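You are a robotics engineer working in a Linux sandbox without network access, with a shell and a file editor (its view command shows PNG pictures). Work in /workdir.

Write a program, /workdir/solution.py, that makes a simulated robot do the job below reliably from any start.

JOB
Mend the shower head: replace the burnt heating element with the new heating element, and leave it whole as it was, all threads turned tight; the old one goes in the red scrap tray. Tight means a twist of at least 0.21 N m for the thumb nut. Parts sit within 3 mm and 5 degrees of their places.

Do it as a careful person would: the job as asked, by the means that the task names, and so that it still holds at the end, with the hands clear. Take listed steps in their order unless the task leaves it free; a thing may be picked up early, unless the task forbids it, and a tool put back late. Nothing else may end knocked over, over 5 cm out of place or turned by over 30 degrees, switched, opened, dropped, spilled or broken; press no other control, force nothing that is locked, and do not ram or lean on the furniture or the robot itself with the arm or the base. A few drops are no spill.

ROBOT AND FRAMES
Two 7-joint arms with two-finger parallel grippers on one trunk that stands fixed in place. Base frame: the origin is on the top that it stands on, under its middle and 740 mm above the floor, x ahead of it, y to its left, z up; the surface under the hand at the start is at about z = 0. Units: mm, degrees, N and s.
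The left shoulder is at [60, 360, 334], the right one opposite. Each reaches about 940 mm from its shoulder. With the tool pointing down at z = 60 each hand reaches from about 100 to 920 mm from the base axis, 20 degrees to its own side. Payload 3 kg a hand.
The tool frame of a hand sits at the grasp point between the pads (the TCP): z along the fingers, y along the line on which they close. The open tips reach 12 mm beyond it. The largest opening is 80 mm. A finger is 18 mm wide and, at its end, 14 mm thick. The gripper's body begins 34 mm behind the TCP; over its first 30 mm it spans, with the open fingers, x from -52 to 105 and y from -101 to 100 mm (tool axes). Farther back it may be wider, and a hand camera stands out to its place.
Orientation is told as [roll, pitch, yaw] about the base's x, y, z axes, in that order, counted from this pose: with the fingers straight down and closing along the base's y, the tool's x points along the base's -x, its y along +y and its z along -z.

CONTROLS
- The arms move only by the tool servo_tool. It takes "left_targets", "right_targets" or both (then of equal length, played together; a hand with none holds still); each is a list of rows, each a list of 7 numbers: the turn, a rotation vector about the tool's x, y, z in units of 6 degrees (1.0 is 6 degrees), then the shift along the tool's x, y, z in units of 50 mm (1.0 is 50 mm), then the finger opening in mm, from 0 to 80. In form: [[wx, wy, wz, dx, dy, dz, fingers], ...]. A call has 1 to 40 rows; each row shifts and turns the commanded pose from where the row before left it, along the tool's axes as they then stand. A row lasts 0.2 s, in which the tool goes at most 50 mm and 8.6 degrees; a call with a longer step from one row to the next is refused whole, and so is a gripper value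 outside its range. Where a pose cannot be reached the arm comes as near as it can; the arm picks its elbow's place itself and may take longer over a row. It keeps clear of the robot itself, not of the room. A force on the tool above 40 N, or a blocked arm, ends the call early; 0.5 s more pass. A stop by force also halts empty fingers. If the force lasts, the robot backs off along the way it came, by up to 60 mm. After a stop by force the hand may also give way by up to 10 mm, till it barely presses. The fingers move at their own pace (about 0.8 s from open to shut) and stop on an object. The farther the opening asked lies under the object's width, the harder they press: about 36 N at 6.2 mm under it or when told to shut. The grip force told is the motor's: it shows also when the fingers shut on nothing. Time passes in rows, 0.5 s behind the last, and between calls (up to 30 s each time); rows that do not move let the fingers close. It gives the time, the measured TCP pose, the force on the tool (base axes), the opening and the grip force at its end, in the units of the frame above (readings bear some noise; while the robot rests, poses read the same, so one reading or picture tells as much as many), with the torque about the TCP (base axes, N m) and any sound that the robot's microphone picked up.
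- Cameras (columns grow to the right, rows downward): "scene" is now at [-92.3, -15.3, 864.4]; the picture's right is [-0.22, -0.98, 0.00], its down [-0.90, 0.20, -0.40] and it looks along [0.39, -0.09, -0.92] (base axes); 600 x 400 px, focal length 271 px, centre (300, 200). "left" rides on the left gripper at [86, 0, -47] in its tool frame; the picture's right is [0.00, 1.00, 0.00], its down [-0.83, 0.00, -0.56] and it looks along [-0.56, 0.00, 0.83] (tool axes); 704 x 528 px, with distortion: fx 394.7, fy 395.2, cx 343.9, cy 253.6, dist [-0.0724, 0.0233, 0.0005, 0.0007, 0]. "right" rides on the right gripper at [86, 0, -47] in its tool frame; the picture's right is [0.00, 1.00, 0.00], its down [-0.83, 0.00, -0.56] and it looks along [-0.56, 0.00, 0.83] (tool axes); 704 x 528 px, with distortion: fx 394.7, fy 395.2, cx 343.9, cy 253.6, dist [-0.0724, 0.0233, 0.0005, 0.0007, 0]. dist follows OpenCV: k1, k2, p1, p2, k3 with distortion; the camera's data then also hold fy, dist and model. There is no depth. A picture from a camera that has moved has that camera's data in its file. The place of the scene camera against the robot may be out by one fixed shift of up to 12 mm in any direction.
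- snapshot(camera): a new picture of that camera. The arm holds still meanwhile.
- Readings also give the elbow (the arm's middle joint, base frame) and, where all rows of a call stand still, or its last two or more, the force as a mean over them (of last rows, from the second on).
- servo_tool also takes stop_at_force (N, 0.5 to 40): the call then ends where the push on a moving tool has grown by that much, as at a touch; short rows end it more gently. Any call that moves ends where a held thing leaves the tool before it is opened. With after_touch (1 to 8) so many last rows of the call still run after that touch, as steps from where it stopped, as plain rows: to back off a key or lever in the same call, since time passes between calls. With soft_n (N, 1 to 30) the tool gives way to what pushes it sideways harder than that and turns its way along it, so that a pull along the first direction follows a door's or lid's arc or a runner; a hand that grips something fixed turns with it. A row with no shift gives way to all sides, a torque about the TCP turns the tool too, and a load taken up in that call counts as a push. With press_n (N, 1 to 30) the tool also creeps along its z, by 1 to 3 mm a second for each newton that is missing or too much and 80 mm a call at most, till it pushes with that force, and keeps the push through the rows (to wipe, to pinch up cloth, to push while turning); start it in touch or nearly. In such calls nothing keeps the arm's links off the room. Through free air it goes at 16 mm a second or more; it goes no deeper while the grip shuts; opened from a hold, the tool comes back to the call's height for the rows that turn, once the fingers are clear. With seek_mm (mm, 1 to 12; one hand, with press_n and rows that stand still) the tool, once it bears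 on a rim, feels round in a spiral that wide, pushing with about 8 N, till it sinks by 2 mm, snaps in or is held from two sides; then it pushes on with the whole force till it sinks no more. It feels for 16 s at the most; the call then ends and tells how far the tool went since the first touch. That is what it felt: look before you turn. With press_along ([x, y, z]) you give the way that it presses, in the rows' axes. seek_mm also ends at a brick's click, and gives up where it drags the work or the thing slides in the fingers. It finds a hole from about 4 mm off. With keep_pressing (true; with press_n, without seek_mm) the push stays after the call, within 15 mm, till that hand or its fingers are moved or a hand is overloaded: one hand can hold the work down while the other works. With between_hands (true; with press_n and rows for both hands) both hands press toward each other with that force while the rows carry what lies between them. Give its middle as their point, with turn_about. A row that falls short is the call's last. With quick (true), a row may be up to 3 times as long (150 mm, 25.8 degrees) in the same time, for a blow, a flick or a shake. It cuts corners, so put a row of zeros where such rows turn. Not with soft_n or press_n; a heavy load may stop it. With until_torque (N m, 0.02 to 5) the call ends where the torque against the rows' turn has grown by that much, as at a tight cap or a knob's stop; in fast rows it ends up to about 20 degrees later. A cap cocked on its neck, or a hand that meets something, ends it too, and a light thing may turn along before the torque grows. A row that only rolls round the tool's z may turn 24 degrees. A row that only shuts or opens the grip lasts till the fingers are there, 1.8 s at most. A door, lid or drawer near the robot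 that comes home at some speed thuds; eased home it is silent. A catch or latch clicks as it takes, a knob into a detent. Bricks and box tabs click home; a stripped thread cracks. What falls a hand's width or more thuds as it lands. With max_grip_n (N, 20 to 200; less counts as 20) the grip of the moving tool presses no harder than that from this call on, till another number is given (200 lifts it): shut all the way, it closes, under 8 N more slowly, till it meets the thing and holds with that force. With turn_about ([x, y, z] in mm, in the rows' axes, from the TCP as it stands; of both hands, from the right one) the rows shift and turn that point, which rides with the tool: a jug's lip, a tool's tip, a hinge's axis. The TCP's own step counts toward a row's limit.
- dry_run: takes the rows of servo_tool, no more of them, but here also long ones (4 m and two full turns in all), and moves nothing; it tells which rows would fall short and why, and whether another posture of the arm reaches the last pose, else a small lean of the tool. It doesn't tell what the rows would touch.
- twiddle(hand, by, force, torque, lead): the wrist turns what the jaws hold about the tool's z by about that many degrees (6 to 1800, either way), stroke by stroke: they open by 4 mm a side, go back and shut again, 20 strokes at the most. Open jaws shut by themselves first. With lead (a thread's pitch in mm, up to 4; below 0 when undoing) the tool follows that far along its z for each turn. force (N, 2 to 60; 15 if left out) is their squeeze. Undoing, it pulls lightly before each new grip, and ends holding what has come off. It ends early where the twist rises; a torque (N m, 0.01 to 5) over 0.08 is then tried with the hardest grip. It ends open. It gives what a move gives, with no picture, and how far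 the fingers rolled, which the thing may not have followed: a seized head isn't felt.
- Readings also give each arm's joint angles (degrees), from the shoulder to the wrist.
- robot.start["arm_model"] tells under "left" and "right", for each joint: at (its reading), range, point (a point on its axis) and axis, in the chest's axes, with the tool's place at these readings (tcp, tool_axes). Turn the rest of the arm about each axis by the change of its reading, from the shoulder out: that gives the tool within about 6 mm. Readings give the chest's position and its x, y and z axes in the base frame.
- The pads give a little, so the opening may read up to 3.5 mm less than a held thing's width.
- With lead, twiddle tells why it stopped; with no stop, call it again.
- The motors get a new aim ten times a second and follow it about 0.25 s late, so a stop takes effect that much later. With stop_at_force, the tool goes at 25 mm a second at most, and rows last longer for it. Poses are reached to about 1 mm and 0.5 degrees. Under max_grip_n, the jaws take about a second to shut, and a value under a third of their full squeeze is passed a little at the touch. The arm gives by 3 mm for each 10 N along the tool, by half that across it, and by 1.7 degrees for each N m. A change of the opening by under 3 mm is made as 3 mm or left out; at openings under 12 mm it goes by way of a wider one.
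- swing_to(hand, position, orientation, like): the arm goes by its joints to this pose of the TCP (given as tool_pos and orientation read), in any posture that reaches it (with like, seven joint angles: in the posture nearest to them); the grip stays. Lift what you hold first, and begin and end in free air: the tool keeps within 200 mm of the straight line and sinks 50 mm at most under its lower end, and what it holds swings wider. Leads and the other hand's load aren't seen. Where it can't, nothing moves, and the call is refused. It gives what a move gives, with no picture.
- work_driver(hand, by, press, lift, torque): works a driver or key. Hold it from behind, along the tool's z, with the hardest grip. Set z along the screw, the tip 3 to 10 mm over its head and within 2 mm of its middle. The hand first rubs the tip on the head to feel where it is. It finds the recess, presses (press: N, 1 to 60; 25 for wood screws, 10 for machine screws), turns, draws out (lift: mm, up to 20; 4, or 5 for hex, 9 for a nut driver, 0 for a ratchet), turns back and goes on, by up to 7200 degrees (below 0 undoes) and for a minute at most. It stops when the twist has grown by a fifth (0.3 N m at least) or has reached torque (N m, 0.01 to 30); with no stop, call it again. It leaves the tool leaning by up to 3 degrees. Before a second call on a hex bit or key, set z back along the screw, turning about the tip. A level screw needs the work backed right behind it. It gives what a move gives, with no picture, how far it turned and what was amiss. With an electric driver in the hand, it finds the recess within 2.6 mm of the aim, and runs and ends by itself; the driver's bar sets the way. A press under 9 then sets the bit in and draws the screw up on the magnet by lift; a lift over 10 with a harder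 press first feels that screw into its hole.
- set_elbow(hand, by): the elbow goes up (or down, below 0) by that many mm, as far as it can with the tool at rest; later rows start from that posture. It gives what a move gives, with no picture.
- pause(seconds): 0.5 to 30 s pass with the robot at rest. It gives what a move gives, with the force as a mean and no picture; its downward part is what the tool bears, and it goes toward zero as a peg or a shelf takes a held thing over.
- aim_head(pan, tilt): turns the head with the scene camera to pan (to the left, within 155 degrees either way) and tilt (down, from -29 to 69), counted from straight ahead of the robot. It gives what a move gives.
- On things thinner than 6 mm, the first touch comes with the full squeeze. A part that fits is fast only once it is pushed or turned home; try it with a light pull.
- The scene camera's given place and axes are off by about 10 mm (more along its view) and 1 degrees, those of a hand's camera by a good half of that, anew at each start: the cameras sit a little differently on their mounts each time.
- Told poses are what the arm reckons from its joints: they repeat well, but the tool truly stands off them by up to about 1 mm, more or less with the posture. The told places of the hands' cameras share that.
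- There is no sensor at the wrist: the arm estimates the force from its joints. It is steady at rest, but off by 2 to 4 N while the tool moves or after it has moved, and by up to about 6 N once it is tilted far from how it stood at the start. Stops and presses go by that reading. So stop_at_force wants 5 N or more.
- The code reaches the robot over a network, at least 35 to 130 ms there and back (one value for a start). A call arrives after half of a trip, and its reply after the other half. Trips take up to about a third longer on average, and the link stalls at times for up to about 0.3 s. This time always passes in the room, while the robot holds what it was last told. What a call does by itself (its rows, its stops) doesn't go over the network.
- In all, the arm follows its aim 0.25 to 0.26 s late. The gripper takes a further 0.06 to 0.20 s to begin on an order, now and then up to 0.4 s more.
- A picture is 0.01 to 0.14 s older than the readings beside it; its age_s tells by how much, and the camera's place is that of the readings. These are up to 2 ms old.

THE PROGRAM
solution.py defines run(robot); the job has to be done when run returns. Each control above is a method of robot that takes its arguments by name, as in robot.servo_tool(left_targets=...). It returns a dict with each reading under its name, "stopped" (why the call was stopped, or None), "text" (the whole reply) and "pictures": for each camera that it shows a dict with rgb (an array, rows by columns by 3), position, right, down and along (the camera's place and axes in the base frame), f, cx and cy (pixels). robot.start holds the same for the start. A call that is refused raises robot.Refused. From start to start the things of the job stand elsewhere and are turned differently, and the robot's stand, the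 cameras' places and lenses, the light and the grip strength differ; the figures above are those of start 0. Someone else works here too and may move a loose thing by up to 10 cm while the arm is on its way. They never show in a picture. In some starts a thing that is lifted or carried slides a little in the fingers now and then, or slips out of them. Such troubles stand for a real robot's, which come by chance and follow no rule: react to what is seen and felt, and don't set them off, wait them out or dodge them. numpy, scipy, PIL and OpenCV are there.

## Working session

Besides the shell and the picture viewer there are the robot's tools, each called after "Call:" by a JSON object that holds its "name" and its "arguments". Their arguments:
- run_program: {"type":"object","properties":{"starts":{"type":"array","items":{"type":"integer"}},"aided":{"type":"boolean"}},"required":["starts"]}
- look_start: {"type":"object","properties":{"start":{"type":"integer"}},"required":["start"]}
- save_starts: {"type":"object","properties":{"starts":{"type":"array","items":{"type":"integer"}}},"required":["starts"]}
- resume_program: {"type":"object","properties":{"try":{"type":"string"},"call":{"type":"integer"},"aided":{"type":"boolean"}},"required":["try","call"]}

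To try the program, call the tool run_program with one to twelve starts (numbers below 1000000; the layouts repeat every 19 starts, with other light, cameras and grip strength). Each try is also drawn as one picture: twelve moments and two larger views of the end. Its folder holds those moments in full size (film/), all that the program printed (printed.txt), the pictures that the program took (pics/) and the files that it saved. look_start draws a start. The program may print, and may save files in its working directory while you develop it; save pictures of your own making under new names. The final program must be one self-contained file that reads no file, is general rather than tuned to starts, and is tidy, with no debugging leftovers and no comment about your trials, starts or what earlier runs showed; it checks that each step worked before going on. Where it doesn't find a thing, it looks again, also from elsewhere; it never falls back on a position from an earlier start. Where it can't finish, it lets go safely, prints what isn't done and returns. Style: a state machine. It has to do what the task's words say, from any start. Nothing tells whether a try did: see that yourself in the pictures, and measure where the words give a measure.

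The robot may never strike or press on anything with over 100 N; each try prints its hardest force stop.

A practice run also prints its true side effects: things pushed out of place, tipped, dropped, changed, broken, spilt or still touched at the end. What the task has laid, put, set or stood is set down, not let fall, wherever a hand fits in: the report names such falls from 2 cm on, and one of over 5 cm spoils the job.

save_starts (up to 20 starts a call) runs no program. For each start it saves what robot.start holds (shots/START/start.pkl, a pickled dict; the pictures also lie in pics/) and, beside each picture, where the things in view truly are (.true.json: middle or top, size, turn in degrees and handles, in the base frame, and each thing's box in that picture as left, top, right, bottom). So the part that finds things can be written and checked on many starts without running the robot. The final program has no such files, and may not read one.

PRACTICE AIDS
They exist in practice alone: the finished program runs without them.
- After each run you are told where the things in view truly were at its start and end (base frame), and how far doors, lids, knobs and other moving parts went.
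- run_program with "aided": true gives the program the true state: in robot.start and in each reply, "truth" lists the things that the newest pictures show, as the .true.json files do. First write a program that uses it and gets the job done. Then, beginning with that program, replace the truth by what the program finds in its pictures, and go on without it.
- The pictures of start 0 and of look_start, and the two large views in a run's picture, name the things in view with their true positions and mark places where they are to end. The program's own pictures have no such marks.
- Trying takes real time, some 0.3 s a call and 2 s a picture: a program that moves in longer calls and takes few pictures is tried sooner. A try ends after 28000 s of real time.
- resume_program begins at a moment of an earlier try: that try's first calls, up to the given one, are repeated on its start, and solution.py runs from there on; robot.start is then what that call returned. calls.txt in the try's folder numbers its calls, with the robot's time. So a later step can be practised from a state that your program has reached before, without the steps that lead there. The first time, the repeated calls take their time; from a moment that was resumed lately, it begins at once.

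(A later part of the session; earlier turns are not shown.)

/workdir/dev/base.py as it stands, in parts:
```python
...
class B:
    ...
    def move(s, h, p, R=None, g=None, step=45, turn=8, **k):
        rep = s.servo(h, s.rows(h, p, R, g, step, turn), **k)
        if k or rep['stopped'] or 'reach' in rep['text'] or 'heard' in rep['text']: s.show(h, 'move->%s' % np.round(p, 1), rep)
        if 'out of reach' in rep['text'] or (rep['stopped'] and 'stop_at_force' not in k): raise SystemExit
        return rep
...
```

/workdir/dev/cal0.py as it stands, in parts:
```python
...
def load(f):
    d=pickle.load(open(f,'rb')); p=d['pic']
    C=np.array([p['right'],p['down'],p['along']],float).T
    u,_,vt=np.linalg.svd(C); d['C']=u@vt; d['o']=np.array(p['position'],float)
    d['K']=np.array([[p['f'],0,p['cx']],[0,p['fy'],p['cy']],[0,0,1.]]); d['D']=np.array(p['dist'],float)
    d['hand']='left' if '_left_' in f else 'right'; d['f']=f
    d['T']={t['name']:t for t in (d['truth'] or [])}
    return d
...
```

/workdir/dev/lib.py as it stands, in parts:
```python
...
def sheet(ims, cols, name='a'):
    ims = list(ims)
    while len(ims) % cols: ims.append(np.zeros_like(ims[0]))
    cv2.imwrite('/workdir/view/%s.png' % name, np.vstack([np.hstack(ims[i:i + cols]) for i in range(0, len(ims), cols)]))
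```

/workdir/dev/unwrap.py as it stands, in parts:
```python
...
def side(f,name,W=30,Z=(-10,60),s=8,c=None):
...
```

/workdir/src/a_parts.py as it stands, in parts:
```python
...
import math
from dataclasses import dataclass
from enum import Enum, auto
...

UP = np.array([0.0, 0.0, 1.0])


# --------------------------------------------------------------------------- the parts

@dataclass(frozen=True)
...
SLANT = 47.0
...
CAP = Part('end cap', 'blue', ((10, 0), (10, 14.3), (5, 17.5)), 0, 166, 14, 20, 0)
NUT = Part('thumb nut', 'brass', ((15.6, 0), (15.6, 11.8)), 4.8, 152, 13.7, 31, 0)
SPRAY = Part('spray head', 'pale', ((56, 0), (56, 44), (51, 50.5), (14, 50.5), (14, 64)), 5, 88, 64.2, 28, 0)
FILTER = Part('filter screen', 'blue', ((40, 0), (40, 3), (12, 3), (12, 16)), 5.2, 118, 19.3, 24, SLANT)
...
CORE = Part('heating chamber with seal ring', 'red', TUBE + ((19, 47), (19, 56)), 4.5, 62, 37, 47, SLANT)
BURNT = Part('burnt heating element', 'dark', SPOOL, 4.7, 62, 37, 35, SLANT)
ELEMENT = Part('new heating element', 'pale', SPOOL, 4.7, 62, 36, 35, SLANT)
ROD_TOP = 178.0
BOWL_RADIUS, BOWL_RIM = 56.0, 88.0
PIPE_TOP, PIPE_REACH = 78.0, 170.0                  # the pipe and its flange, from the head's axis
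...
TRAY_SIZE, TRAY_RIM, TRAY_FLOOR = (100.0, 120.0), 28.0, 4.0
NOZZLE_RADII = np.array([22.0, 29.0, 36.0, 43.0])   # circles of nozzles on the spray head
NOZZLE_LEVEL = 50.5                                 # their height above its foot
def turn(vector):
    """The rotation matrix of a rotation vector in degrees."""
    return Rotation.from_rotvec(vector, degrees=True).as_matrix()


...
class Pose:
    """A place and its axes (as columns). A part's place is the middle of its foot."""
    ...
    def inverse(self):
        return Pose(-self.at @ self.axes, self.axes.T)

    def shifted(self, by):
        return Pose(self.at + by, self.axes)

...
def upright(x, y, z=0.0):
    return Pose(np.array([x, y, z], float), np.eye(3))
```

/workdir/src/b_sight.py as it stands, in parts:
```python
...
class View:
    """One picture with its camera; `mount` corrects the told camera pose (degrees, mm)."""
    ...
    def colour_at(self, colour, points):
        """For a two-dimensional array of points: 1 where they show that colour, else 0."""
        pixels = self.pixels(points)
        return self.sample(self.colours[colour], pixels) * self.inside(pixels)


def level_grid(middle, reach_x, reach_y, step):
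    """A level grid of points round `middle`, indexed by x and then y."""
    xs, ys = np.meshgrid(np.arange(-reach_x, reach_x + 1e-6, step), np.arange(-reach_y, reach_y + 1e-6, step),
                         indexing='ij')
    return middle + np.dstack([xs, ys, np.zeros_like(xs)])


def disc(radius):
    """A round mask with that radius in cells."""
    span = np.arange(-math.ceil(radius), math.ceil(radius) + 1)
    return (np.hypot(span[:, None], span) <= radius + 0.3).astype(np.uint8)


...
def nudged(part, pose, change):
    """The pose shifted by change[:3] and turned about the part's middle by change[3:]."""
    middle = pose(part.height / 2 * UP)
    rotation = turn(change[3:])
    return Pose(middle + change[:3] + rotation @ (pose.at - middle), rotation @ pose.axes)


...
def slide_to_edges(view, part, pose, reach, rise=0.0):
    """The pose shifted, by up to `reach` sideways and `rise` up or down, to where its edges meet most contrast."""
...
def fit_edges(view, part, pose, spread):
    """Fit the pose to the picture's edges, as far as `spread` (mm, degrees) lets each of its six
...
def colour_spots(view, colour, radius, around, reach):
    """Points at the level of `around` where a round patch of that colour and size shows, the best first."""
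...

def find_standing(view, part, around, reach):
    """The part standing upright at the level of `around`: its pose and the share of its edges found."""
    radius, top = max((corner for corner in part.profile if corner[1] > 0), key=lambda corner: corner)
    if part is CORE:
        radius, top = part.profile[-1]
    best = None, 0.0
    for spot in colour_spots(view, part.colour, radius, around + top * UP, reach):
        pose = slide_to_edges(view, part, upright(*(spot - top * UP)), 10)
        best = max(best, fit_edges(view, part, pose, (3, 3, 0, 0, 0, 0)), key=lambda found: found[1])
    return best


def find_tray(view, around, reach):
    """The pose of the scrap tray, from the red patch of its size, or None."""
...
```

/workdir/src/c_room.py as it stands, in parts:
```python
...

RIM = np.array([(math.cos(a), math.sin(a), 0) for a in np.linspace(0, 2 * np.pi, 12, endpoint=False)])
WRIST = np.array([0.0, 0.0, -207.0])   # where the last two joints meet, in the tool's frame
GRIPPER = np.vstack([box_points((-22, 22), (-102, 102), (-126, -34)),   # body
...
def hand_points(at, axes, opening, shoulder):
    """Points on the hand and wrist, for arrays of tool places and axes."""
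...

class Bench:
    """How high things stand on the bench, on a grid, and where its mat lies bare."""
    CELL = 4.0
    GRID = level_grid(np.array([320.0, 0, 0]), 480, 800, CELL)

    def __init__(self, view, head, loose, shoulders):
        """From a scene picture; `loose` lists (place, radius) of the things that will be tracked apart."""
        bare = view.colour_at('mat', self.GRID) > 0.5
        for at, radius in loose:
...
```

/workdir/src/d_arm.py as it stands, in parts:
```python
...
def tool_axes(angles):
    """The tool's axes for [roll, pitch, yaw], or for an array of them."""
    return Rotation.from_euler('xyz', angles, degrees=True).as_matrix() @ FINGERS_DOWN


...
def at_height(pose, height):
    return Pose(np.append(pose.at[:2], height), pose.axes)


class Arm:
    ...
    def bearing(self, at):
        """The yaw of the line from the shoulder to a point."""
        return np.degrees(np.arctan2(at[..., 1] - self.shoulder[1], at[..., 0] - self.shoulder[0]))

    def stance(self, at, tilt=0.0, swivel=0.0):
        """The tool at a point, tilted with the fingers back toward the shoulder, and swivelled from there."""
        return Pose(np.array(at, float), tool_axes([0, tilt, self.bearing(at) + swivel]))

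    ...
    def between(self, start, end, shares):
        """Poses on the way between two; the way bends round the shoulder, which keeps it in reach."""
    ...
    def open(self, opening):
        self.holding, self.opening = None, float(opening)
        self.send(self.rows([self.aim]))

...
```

```bash
cd /workdir; python - <<'EOF'
import re
def sub(f, a, b):
    s = open(f).read(); assert s.count(a) == 1, (f, a, s.count(a)); open(f, 'w').write(s.replace(a, b))

sub('src/b_sight.py', '''    """The pose shifted by change[:3] and turned about the part's middle by change[3:]."""
    middle = pose(part.height / 2 * UP)
    rotation = turn(change[3:])
    return Pose(middle + change[:3] + rotation @ (pose.at - middle), rotation @ pose.axes)
''', '''    """The pose shifted by change[:3] and turned about the part's middle by change[3:], in its own axes."""
    middle, rotation = part.height / 2 * UP, turn(change[3:])
    return pose @ Pose(middle + change[:3] - rotation @ middle, rotation)
''')
sub('src/b_sight.py', '''def find_standing(view''', '''def find_head(view):
    """Where the axis of the whole shower head meets the bench, from its blue cap on the pale spray head; or None."""
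    best, most = None, 0.3
    for spot in colour_spots(view, CAP.colour, CAP.radius, BENCH_MIDDLE + (CAP.seat + CAP.height - 4) * UP, 450):
        spray = slide_to_edges(view, SPRAY, upright(*spot[:2], SPRAY.seat), 12)
        spray, share = fit_edges(view, SPRAY, spray, (3, 3, 0, 0, 0, 0))
        share *= view.colour_at(SPRAY.colour, spray(NOZZLE_RADII[1:, None, None] * RIM + NOZZLE_LEVEL * UP)).mean()
        if share > most:
            best, most = spray.at * LEVEL, share
    return best


def find_standing(view''')
sub('src/a_parts.py', '''UP = np.array([0.0, 0.0, 1.0])
''', '''UP = np.array([0.0, 0.0, 1.0])
LEVEL = 1 - UP
RIM = np.array([(math.cos(a), math.sin(a), 0) for a in np.linspace(0, 2 * np.pi, 12, endpoint=False)])
BENCH_MIDDLE = np.array([250.0, 0.0, 0.0])
''')
sub('src/a_parts.py', 'from dataclasses import dataclass', 'from collections import Counter\nfrom dataclasses import dataclass, replace')
sub('src/c_room.py', '''RIM = np.array([(math.cos(a), math.sin(a), 0) for a in np.linspace(0, 2 * np.pi, 12, endpoint=False)])
''', '')
s = open('src/c_room.py').read()
s = s[:s.index('class Bench')] + '''def widened(heights, beside, above):
    """A height map with a margin beside and above all that stands on the bench."""
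    return cv2.dilate(heights + np.float32(above) * (heights > 0), disc(beside / Bench.CELL))


class Bench:
    """How high the fixed things stand on the bench, on a grid, and where its mat lies bare."""
    CELL = 4.0
    GRID = level_grid(np.array([320.0, 0, 0]), 480, 800, CELL)

    def __init__(self, view, head, loose, shoulders):
        """From a scene picture; `loose` lists (place, radius) of the things that will be tracked apart."""
        bare = view.colour_at('mat', self.GRID) > 0.5
        for at, radius in loose:
            bare |= self.distance(at) < radius + 25
        bare = cv2.morphologyEx(bare.astype(np.uint8), cv2.MORPH_CLOSE, disc(1))
        _, patch, sizes, _ = cv2.connectedComponentsWithStats(cv2.morphologyEx(bare, cv2.MORPH_OPEN, disc(2)))
        bare = (patch > 0) & (sizes[patch, 4] > 1500)
        # The furniture begins where the mat ends; gaps between its legs and the head's outline do not count.
        ahead = self.GRID[..., 0]
        front = np.maximum(np.max(ahead * bare, axis=0), head[0] + 110).astype(np.float32)[None]
        front = cv2.morphologyEx(front, cv2.MORPH_CLOSE, np.ones((1, 15), np.uint8))
        depth = ahead - cv2.morphologyEx(front, cv2.MORPH_OPEN, np.ones((1, 41), np.uint8)) + 8
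        pipe = ~bare & (self.distance(head) < PIPE_REACH) & (ahead > head[0] + BOWL_RADIUS)
        furniture = np.where(depth > 0, np.minimum(120 + 1.1 * depth, 275), PIPE_TOP * pipe).astype(np.float32)
        self.overhead = widened(furniture, 26, 12)
        self.fixed = np.maximum(furniture, np.float32(900) * (self.distance(np.zeros(3)) < 70))   # the head's mast
        for shoulder in shoulders:
            self.fixed[self.distance(shoulder) < 100] = 400
        free = bare & (self.fixed == 0)
        self.elbow_room = self.CELL * cv2.distanceTransform(free.astype(np.uint8), cv2.DIST_L2, 5)

    def distance(self, point):
        return np.hypot(self.GRID[..., 0] - point[0], self.GRID[..., 1] - point[1])

    def read(self, values, points):
        cells = np.round((points[..., :2] - self.GRID[0, 0, :2]) / self.CELL).astype(int)
        return values[np.clip(cells[..., 0], 0, values.shape[0] - 1), np.clip(cells[..., 1], 0, values.shape[1] - 1)]

    def skyline(self, posts, tray):
        """The least height for the hand, with a narrow and with a wide margin, among the fixed things,
        the tray and posts given as (place, radius, top)."""
        heights = self.fixed
        for at, radius, top in posts:
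            heights = np.maximum(heights, np.float32(top) * (self.distance(at) < radius + 1))
        if tray is not None:
            over = np.all(np.abs(tray.inverse()(self.GRID)[..., :2]) < np.array(TRAY_SIZE) / 2, axis=2)
            heights = np.maximum(heights, np.float32(TRAY_RIM) * over)
        return widened(heights, 8, 3), widened(heights, 26, 12)

    def crowding(self, skyline, points):
        """For each set of hand points: 0 with room to spare, 1 in a narrow place, infinite where it touches."""
        narrow, wide = (np.any(points[..., 2] < self.read(heights, points) + 0.5, axis=-1) for heights in skyline)
        return np.where(narrow, np.inf, wide)

    def headroom(self, points):
        """How far these points must be raised to pass over the furniture."""
        return np.max(self.read(self.overhead, points) - points[..., 2])
'''
open('src/c_room.py', 'w').write(s)
EOF
cat > src/e_plan.py <<'EOF'


# --------------------------------------------------------------------------- what is where, and how to move it

class Place(Enum):
    BENCH = auto()
    TRAY = auto()
    ROD = auto()


@dataclass
class Move:
    """One part's way from where it is to a goal. `grasp` and `release` are the tool's poses."""
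    part: Part
    goal: Place
    arm: Arm
    grasp: Pose
    release: Pose
    cost: float


def opening_for(part):
    return part.width + 17


def distinct(stances):
    """The first three of these (cost, tool pose) that differ plainly from each other."""
    chosen = []
    for cost, tool in stances:
        if all(np.linalg.norm(tool(150 * RIM[0]) - other(150 * RIM[0])) > 55 for _, other in chosen):
            chosen.append((cost, tool))
        if len(chosen) == 3:
            break
    return chosen


class World:
    """The things of the job, as last seen."""

    def __init__(self, arms, bench, head, tray):
        self.arms, self.bench, self.head, self.tray = arms, bench, head, tray
        self.stack = [BURNT, CORE, FILTER, SPRAY, NUT, CAP]      # seated on the rod, from the bottom up
        self.mended = [ELEMENT, CORE, FILTER, SPRAY, NUT, CAP]
        self.loose = {}                                          # the poses of the other parts

    def forget(self, part):
        self.stack = [other for other in self.stack if other is not part]
        self.loose.pop(part, None)

    def pose_of(self, part):
        return upright(*self.head[:2], part.seat) if part in self.stack else self.loose[part]

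    def place_of(self, pose):
        if math.dist(pose.at[:2], self.head[:2]) < 8:
            return Place.ROD
        inside = np.all(np.abs(self.tray.inverse()(pose.at)[:2]) < np.array(TRAY_SIZE) / 2)
        return Place.TRAY if inside else Place.BENCH

    def next_task(self):
        """The part to move next and its goal, or None when the job is done."""
        if self.stack != self.mended[:len(self.stack)]:
            return self.stack[-1], Place.TRAY if self.stack[-1] is BURNT else Place.BENCH
        if BURNT not in self.loose or self.place_of(self.loose[BURNT]) is not Place.TRAY:
            return BURNT, Place.TRAY
        if len(self.stack) < len(self.mended):
            return self.mended[len(self.stack)], Place.ROD
        return None

    def posts(self, but):
        """The loose parts as (place, radius, top)."""
        return [(pose.at, part.radius, pose.at[2] + part.height) for part, pose in self.loose.items() if part is not but]

    def skyline(self, part, place):
        """What the hand must keep clear of while it has this part at that place."""
        posts = self.posts(but=part)
        if place is not Place.ROD:
            posts += [(self.head, BOWL_RADIUS, BOWL_RIM), (self.head, 5, ROD_TOP)]
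            posts += [(self.head, p.radius, p.seat + p.height) for p in self.stack if p.seat < part.seat]
        return self.bench.skyline(posts, None if place is Place.TRAY else self.tray)

    def stances(self, arm, part, feet, place, tilt):
        """(cost, tool pose) for holding the part upright at any of these feet, the cheapest first."""
        swivels = np.arange(-135.0, 136, 15)
        at = np.repeat(feet + part.hold * UP, len(swivels), axis=0)
        swivels = np.tile(swivels, len(feet))
        axes = tool_axes(np.column_stack([0 * swivels, tilt + 0 * swivels, arm.bearing(at) + swivels]))
        stretch = np.linalg.norm((at + axes @ WRIST - arm.shoulder) * LEVEL, axis=1)
        cost = 0.6 * np.abs(swivels) + 3 * np.maximum(np.abs(stretch - 540) - 150, 0)
        cost += np.linalg.norm((at - self.head) * LEVEL, axis=1)
        within = (stretch > 345) & (stretch < 760) & (np.linalg.norm((at - arm.shoulder) * LEVEL, axis=1) > 200)
        order = [index for index in np.argsort(cost) if within[index]]
        skyline, stances = self.skyline(part, place), []
        for first in range(0, len(order), 200):
            some = order[first:first + 200]
            crowding = self.bench.crowding(skyline, hand_points(at[some], axes[some], opening_for(part), arm.shoulder))
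            stances += [(cost[i] + 150 * c, Pose(at[i], axes[i])) for i, c in zip(some, crowding) if c < np.inf]
            if np.sum(crowding == 0) > 30:
                break
        return sorted(stances, key=lambda stance: stance[0])

    def claim(self, part, feet, place):
        """Points that the part and the hand will take up at the best of these feet."""
        ways = [(cost, arm, tool) for arm in self.arms for cost, tool in self.stances(arm, part, feet, place, part.tilt)[:1]]
        if not ways:
            return np.empty((0, 3))
        _, arm, tool = min(ways, key=lambda way: way[0])
        hand = hand_points(tool.at[None], tool.axes[None], opening_for(part), arm.shoulder)[0]
        return np.vstack([hand, tool.at * LEVEL, tool.at * LEVEL + (part.radius + 10) * RIM])

    def free_places(self, part, claimed):
        """Bare places on the mat where the part stands clear of all else and of the claimed points."""
        feet = level_grid(BENCH_MIDDLE, 200, 720, 20).reshape(-1, 3)
        feet = feet[self.bench.read(self.bench.elbow_room, feet) > part.radius + 22]
        others = [(self.head, 95), (self.tray.at, 60), *(post[:2] for post in self.posts(but=part)),
                  *((point, -10) for point in claimed[claimed[:, 2] < part.height + 15])]
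        for at, radius in others:
            feet = feet[np.linalg.norm((feet - at) * LEVEL, axis=1) > radius + part.radius + 45]
        return feet

    def parking_places(self, part):
        """Free places for the part; the elements and the parts under it, which are harder to place, choose first."""
        claimed = [np.empty((0, 3))]
        if ELEMENT in self.loose and part is not ELEMENT:
            claimed.append(self.claim(ELEMENT, self.loose[ELEMENT].at[None], Place.BENCH))
        for other in self.stack[:-1] if BURNT in self.stack else []:
            if other is BURNT:
                claimed.append(self.claim(BURNT, self.tray(TRAY_FLOOR * UP)[None], Place.TRAY))
            else:
                claimed.append(self.claim(other, self.free_places(other, np.vstack(claimed)), Place.BENCH))
        return self.free_places(part, np.vstack(claimed))

    def feet_at(self, part, goal, tilt):
        if goal is not Place.BENCH:
            return (self.head + part.seat * UP if goal is Place.ROD else self.tray(TRAY_FLOOR * UP))[None]
        feet = self.parking_places(part)
        if tilt != part.tilt:   # it must stand where the hand can take it up again for the rod
            onward = [tool.at * LEVEL for arm in self.arms for _, tool in self.stances(arm, part, feet, goal, part.tilt)]
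            feet = np.unique(np.reshape(onward, (-1, 3)), axis=0)
        return feet

    def moves(self, part, goal):
        """Ways to bring the part to its goal, the best first, and then ways to a better place on the bench."""
        pose = self.pose_of(part)
        place = self.place_of(pose)
        for goal in dict.fromkeys([goal, Place.BENCH]):
            for tilt in [part.tilt] if Place.ROD in (place, goal) else [0.0, 25.0, SLANT]:
                feet, moves = self.feet_at(part, goal, tilt), []
                for arm in self.arms:
                    grasps = distinct(self.stances(arm, part, pose.at[None], place, tilt))
                    releases = distinct(self.stances(arm, part, feet, goal, tilt)) if grasps else []
                    moves += [Move(part, goal, arm, grasp, release, first + second + 100 * arm.resting)
                              for first, grasp in grasps for second, release in releases]
                yield from sorted(moves, key=lambda move: move.cost)

    def crossing(self, arm, start, end, part=None):
        """The poses between which the hand crosses from above `start` to above `end`, with or without a part."""
        height = TRAVEL if part is None else ROD_TOP + 8 + part.hold
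        way = arm.between(at_height(start, height), at_height(end, height), np.linspace(0, 1, 25))
        at, axes = np.array([pose.at for pose in way]), np.array([pose.axes for pose in way])
        points = hand_points(at, axes, 80, arm.shoulder)
        if part is not None:
            points = np.concatenate([points, at[:, None] + part.radius * RIM - part.hold * UP], axis=1)
        height += max(0, self.bench.headroom(points))
        return [at_height(start, max(height, start.at[2])), at_height(end, max(height, end.at[2]))]
EOF
cat > dev/t5.py <<'EOF'
exec(open('dev/lib.py').read())
import json,time,types,sys
ims=[]
for k in range(19):
    st=pickle.load(open('shots/%d/start.pkl'%k,'rb')); v=View(st['pictures']['scene']); t0=time.time()
    tr={t['name']:t for t in json.load(open('shots/%d/pics/000_scene.true.json'%k))['things']}
    rb=types.SimpleNamespace(start=st); arms=[Arm(rb,'left'),Arm(rb,'right')]
    for a in arms: a.resting=True
    H=np.array(tr['spray head']['centre'])*[1,1,0]
    v.camera=v.camera.shifted(H-find_head(v))
    el,sh=find_standing(v,ELEMENT,BENCH_MIDDLE,450); tray=find_tray(v,BENCH_MIDDLE,550)
    b=Bench(v,H,[(el.at,18),(tray.at,70)],[a.shoulder for a in arms])
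    w=World(arms,b,H,tray); w.loose[ELEMENT]=el; out=[]
    im=np.dstack([np.clip(b.fixed,0,255),np.clip(b.elbow_room*4,0,90),v.colour_at('mat',b.GRID)*40]).astype(np.uint8)[::-1,::-1].copy()
    px=lambda p:(int((800-p[1])/4),int((800-p[0])/4))
    cv2.circle(im,px(el.at),4,(0,255,255),-1); cv2.circle(im,px(tray.at),13,(0,0,255),-1)
    while (task:=w.next_task()) and len(out)<16:
        part,goal=task; m=next(w.moves(part,goal),None)
        if not m: out.append('NONE '+part.name); break
        for a in arms: a.resting=a is not m.arm
        h=w.crossing(m.arm,m.grasp,m.release,part)[0].at[2]-part.hold-186
        out.append('%s%s%s %d%s'%(m.arm.side[0].upper(),part.name.split()[-1][:2],'*'*(m.goal is not goal),m.cost,' +%d'%h if h>1 else ''))
        w.forget(part)
        if m.goal is Place.ROD: w.stack.append(part)
        else: w.loose[part]=upright(*(m.release.at-part.hold*UP)); cv2.circle(im,px(m.release.at),int(part.radius/4),(255,255,255),-1)
        t=m.grasp if part is ELEMENT else m.release
        if goal is not Place.ROD or part is ELEMENT: cv2.line(im,px(t.at),px(t(WRIST if part.tilt else 60*RIM[0])),(255,0,255) if m.arm.side=='left' else (255,255,0))
    print(k,*out,round(time.time()-t0,1),sep='|')
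    ims.append(im)
sheet(ims,4)
EOF
python dev/t5.py
```

```text
0|Rca 388|Rnu 304|Rhe 209|Rsc 307|Rri 252|Rel 308|Rel 257|Rri 252|Rsc 307|Rhe 209|Rnu 304|Rca 306|2.2
1|Rca 337|Rnu 170|Rhe 484|Lsc 323|Lri 173|Lel 374|Rel* 703|Rel 391|Lri 273|Lsc 223|Rhe 584|Rnu 170|Rca 237|2.0
2|Lca 518|Lnu 382|Lhe 629 +78|Rsc 468|Lri 339|Lel 530|Lel 387|Lri 239|Rsc 468|Lhe 729 +78|Lnu 496|Lca 418|2.0
3|Rca 553 +1|Rnu 306|Rhe 206|Lsc 330|Lri 211|Lel 379|Lel 364 +21|Lri 211|Lsc 230|Rhe 306|Rnu 306|Rca 453 +1|1.9
4|Rca 404|Rnu 305|Rhe 221|Rsc 277|Rri 252|Rel 315|Rel* 351|Lel 573|Lri 296|Rsc 377|Rhe 221|Rnu 332|Rca 304|2.4
5|Rca 406|Rnu 218|Rhe 427 +25|Rsc 372|Lri 294|Lel 399|Rel 402|Lri 294|Rsc 472|Rhe 427 +25|Rnu 218|Rca 306|2.1
6|Lca 415|Lnu 206|Lhe 429|Lsc 290|Lri 250|Rel 394|Lel* 531|Lel 233|Lri 250|Lsc 290|Lhe 429|Lnu 206|Lca 315|2.0
7|Rca 321|Rnu 218|Rhe 466 +51|Lsc 412|Lri 173|Lel 380|NONE new heating element|1.9
8|Lca 437|Lnu 234|Lhe 364|Lsc 309|Lri 241|Rel 405|Rel 375|Rri 232|Rsc 346|Lhe 464|Lnu 225|Lca 337|2.0
9|Rca 553 +14|Rnu 346|Rhe 218|Lsc 330|Lri 211|Lel 488|Lel 399|Lri 211|Lsc 230|Rhe 318|Rnu 346|Rca 453 +14|2.0
10|Rca 388|Rnu 304|Rhe 209|Rsc 260|Rri 252|Rel 312|Rel 337|Rri 252|Rsc 260|Rhe 209|Rnu 304|Rca 306|2.3
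11|Rca 446|Rnu 164|Rhe 553 +51|Lsc 444|Lri 192|Lel 326|NONE new heating element|1.9
12|Lca 404|Lnu 197|Lhe 414|Lsc 296|Lri 255|Rel 399|Rel 613|Rri 210|Rsc 242|Lhe 514|Lnu 197|Lca 304|1.6
13|Lca 377|Lnu 291|Lhe 522 +16|Lsc 296|Lri 228|Lel 395|Lel 381|Lri 228|Lsc 296|Lhe 522 +16|Lnu 291|Lca 400|2.3
14|Lca 326|Lnu 291|Lhe 411|Lsc 225|Lri 283|Lel 391|NONE new heating element|2.3
15|Lca 415|Lnu 324|Lhe 503 +20|Lsc 330|Lri 242|Rel 407|Rel 354|Rri 179|Rsc 382|Lhe 603 +20|Lnu 324|Lca 315|1.9
16|Lca 381|Lnu 183|Lhe 453|Rsc 375|Lri 315|Lel 374|Rel 317|Lri 315|Rsc 375|Lhe 553|Lnu 183|Lca 281|2.1
17|Rca 335|Lnu 305|Lhe 423 +3|Rsc 347|Rri 277|Rel 335|Rel 378|Rri 277|Rsc 247|Lhe 523 +3|Lnu 205|Lca 395|2.0
18|Rca 402|Rnu 303|Rhe 503 +3|Rsc 259|Lri 297|Lel 383|Lel 302|Lri 197|Rsc 359|Rhe 503 +3|Rnu 444|Rca 302|2.1
```

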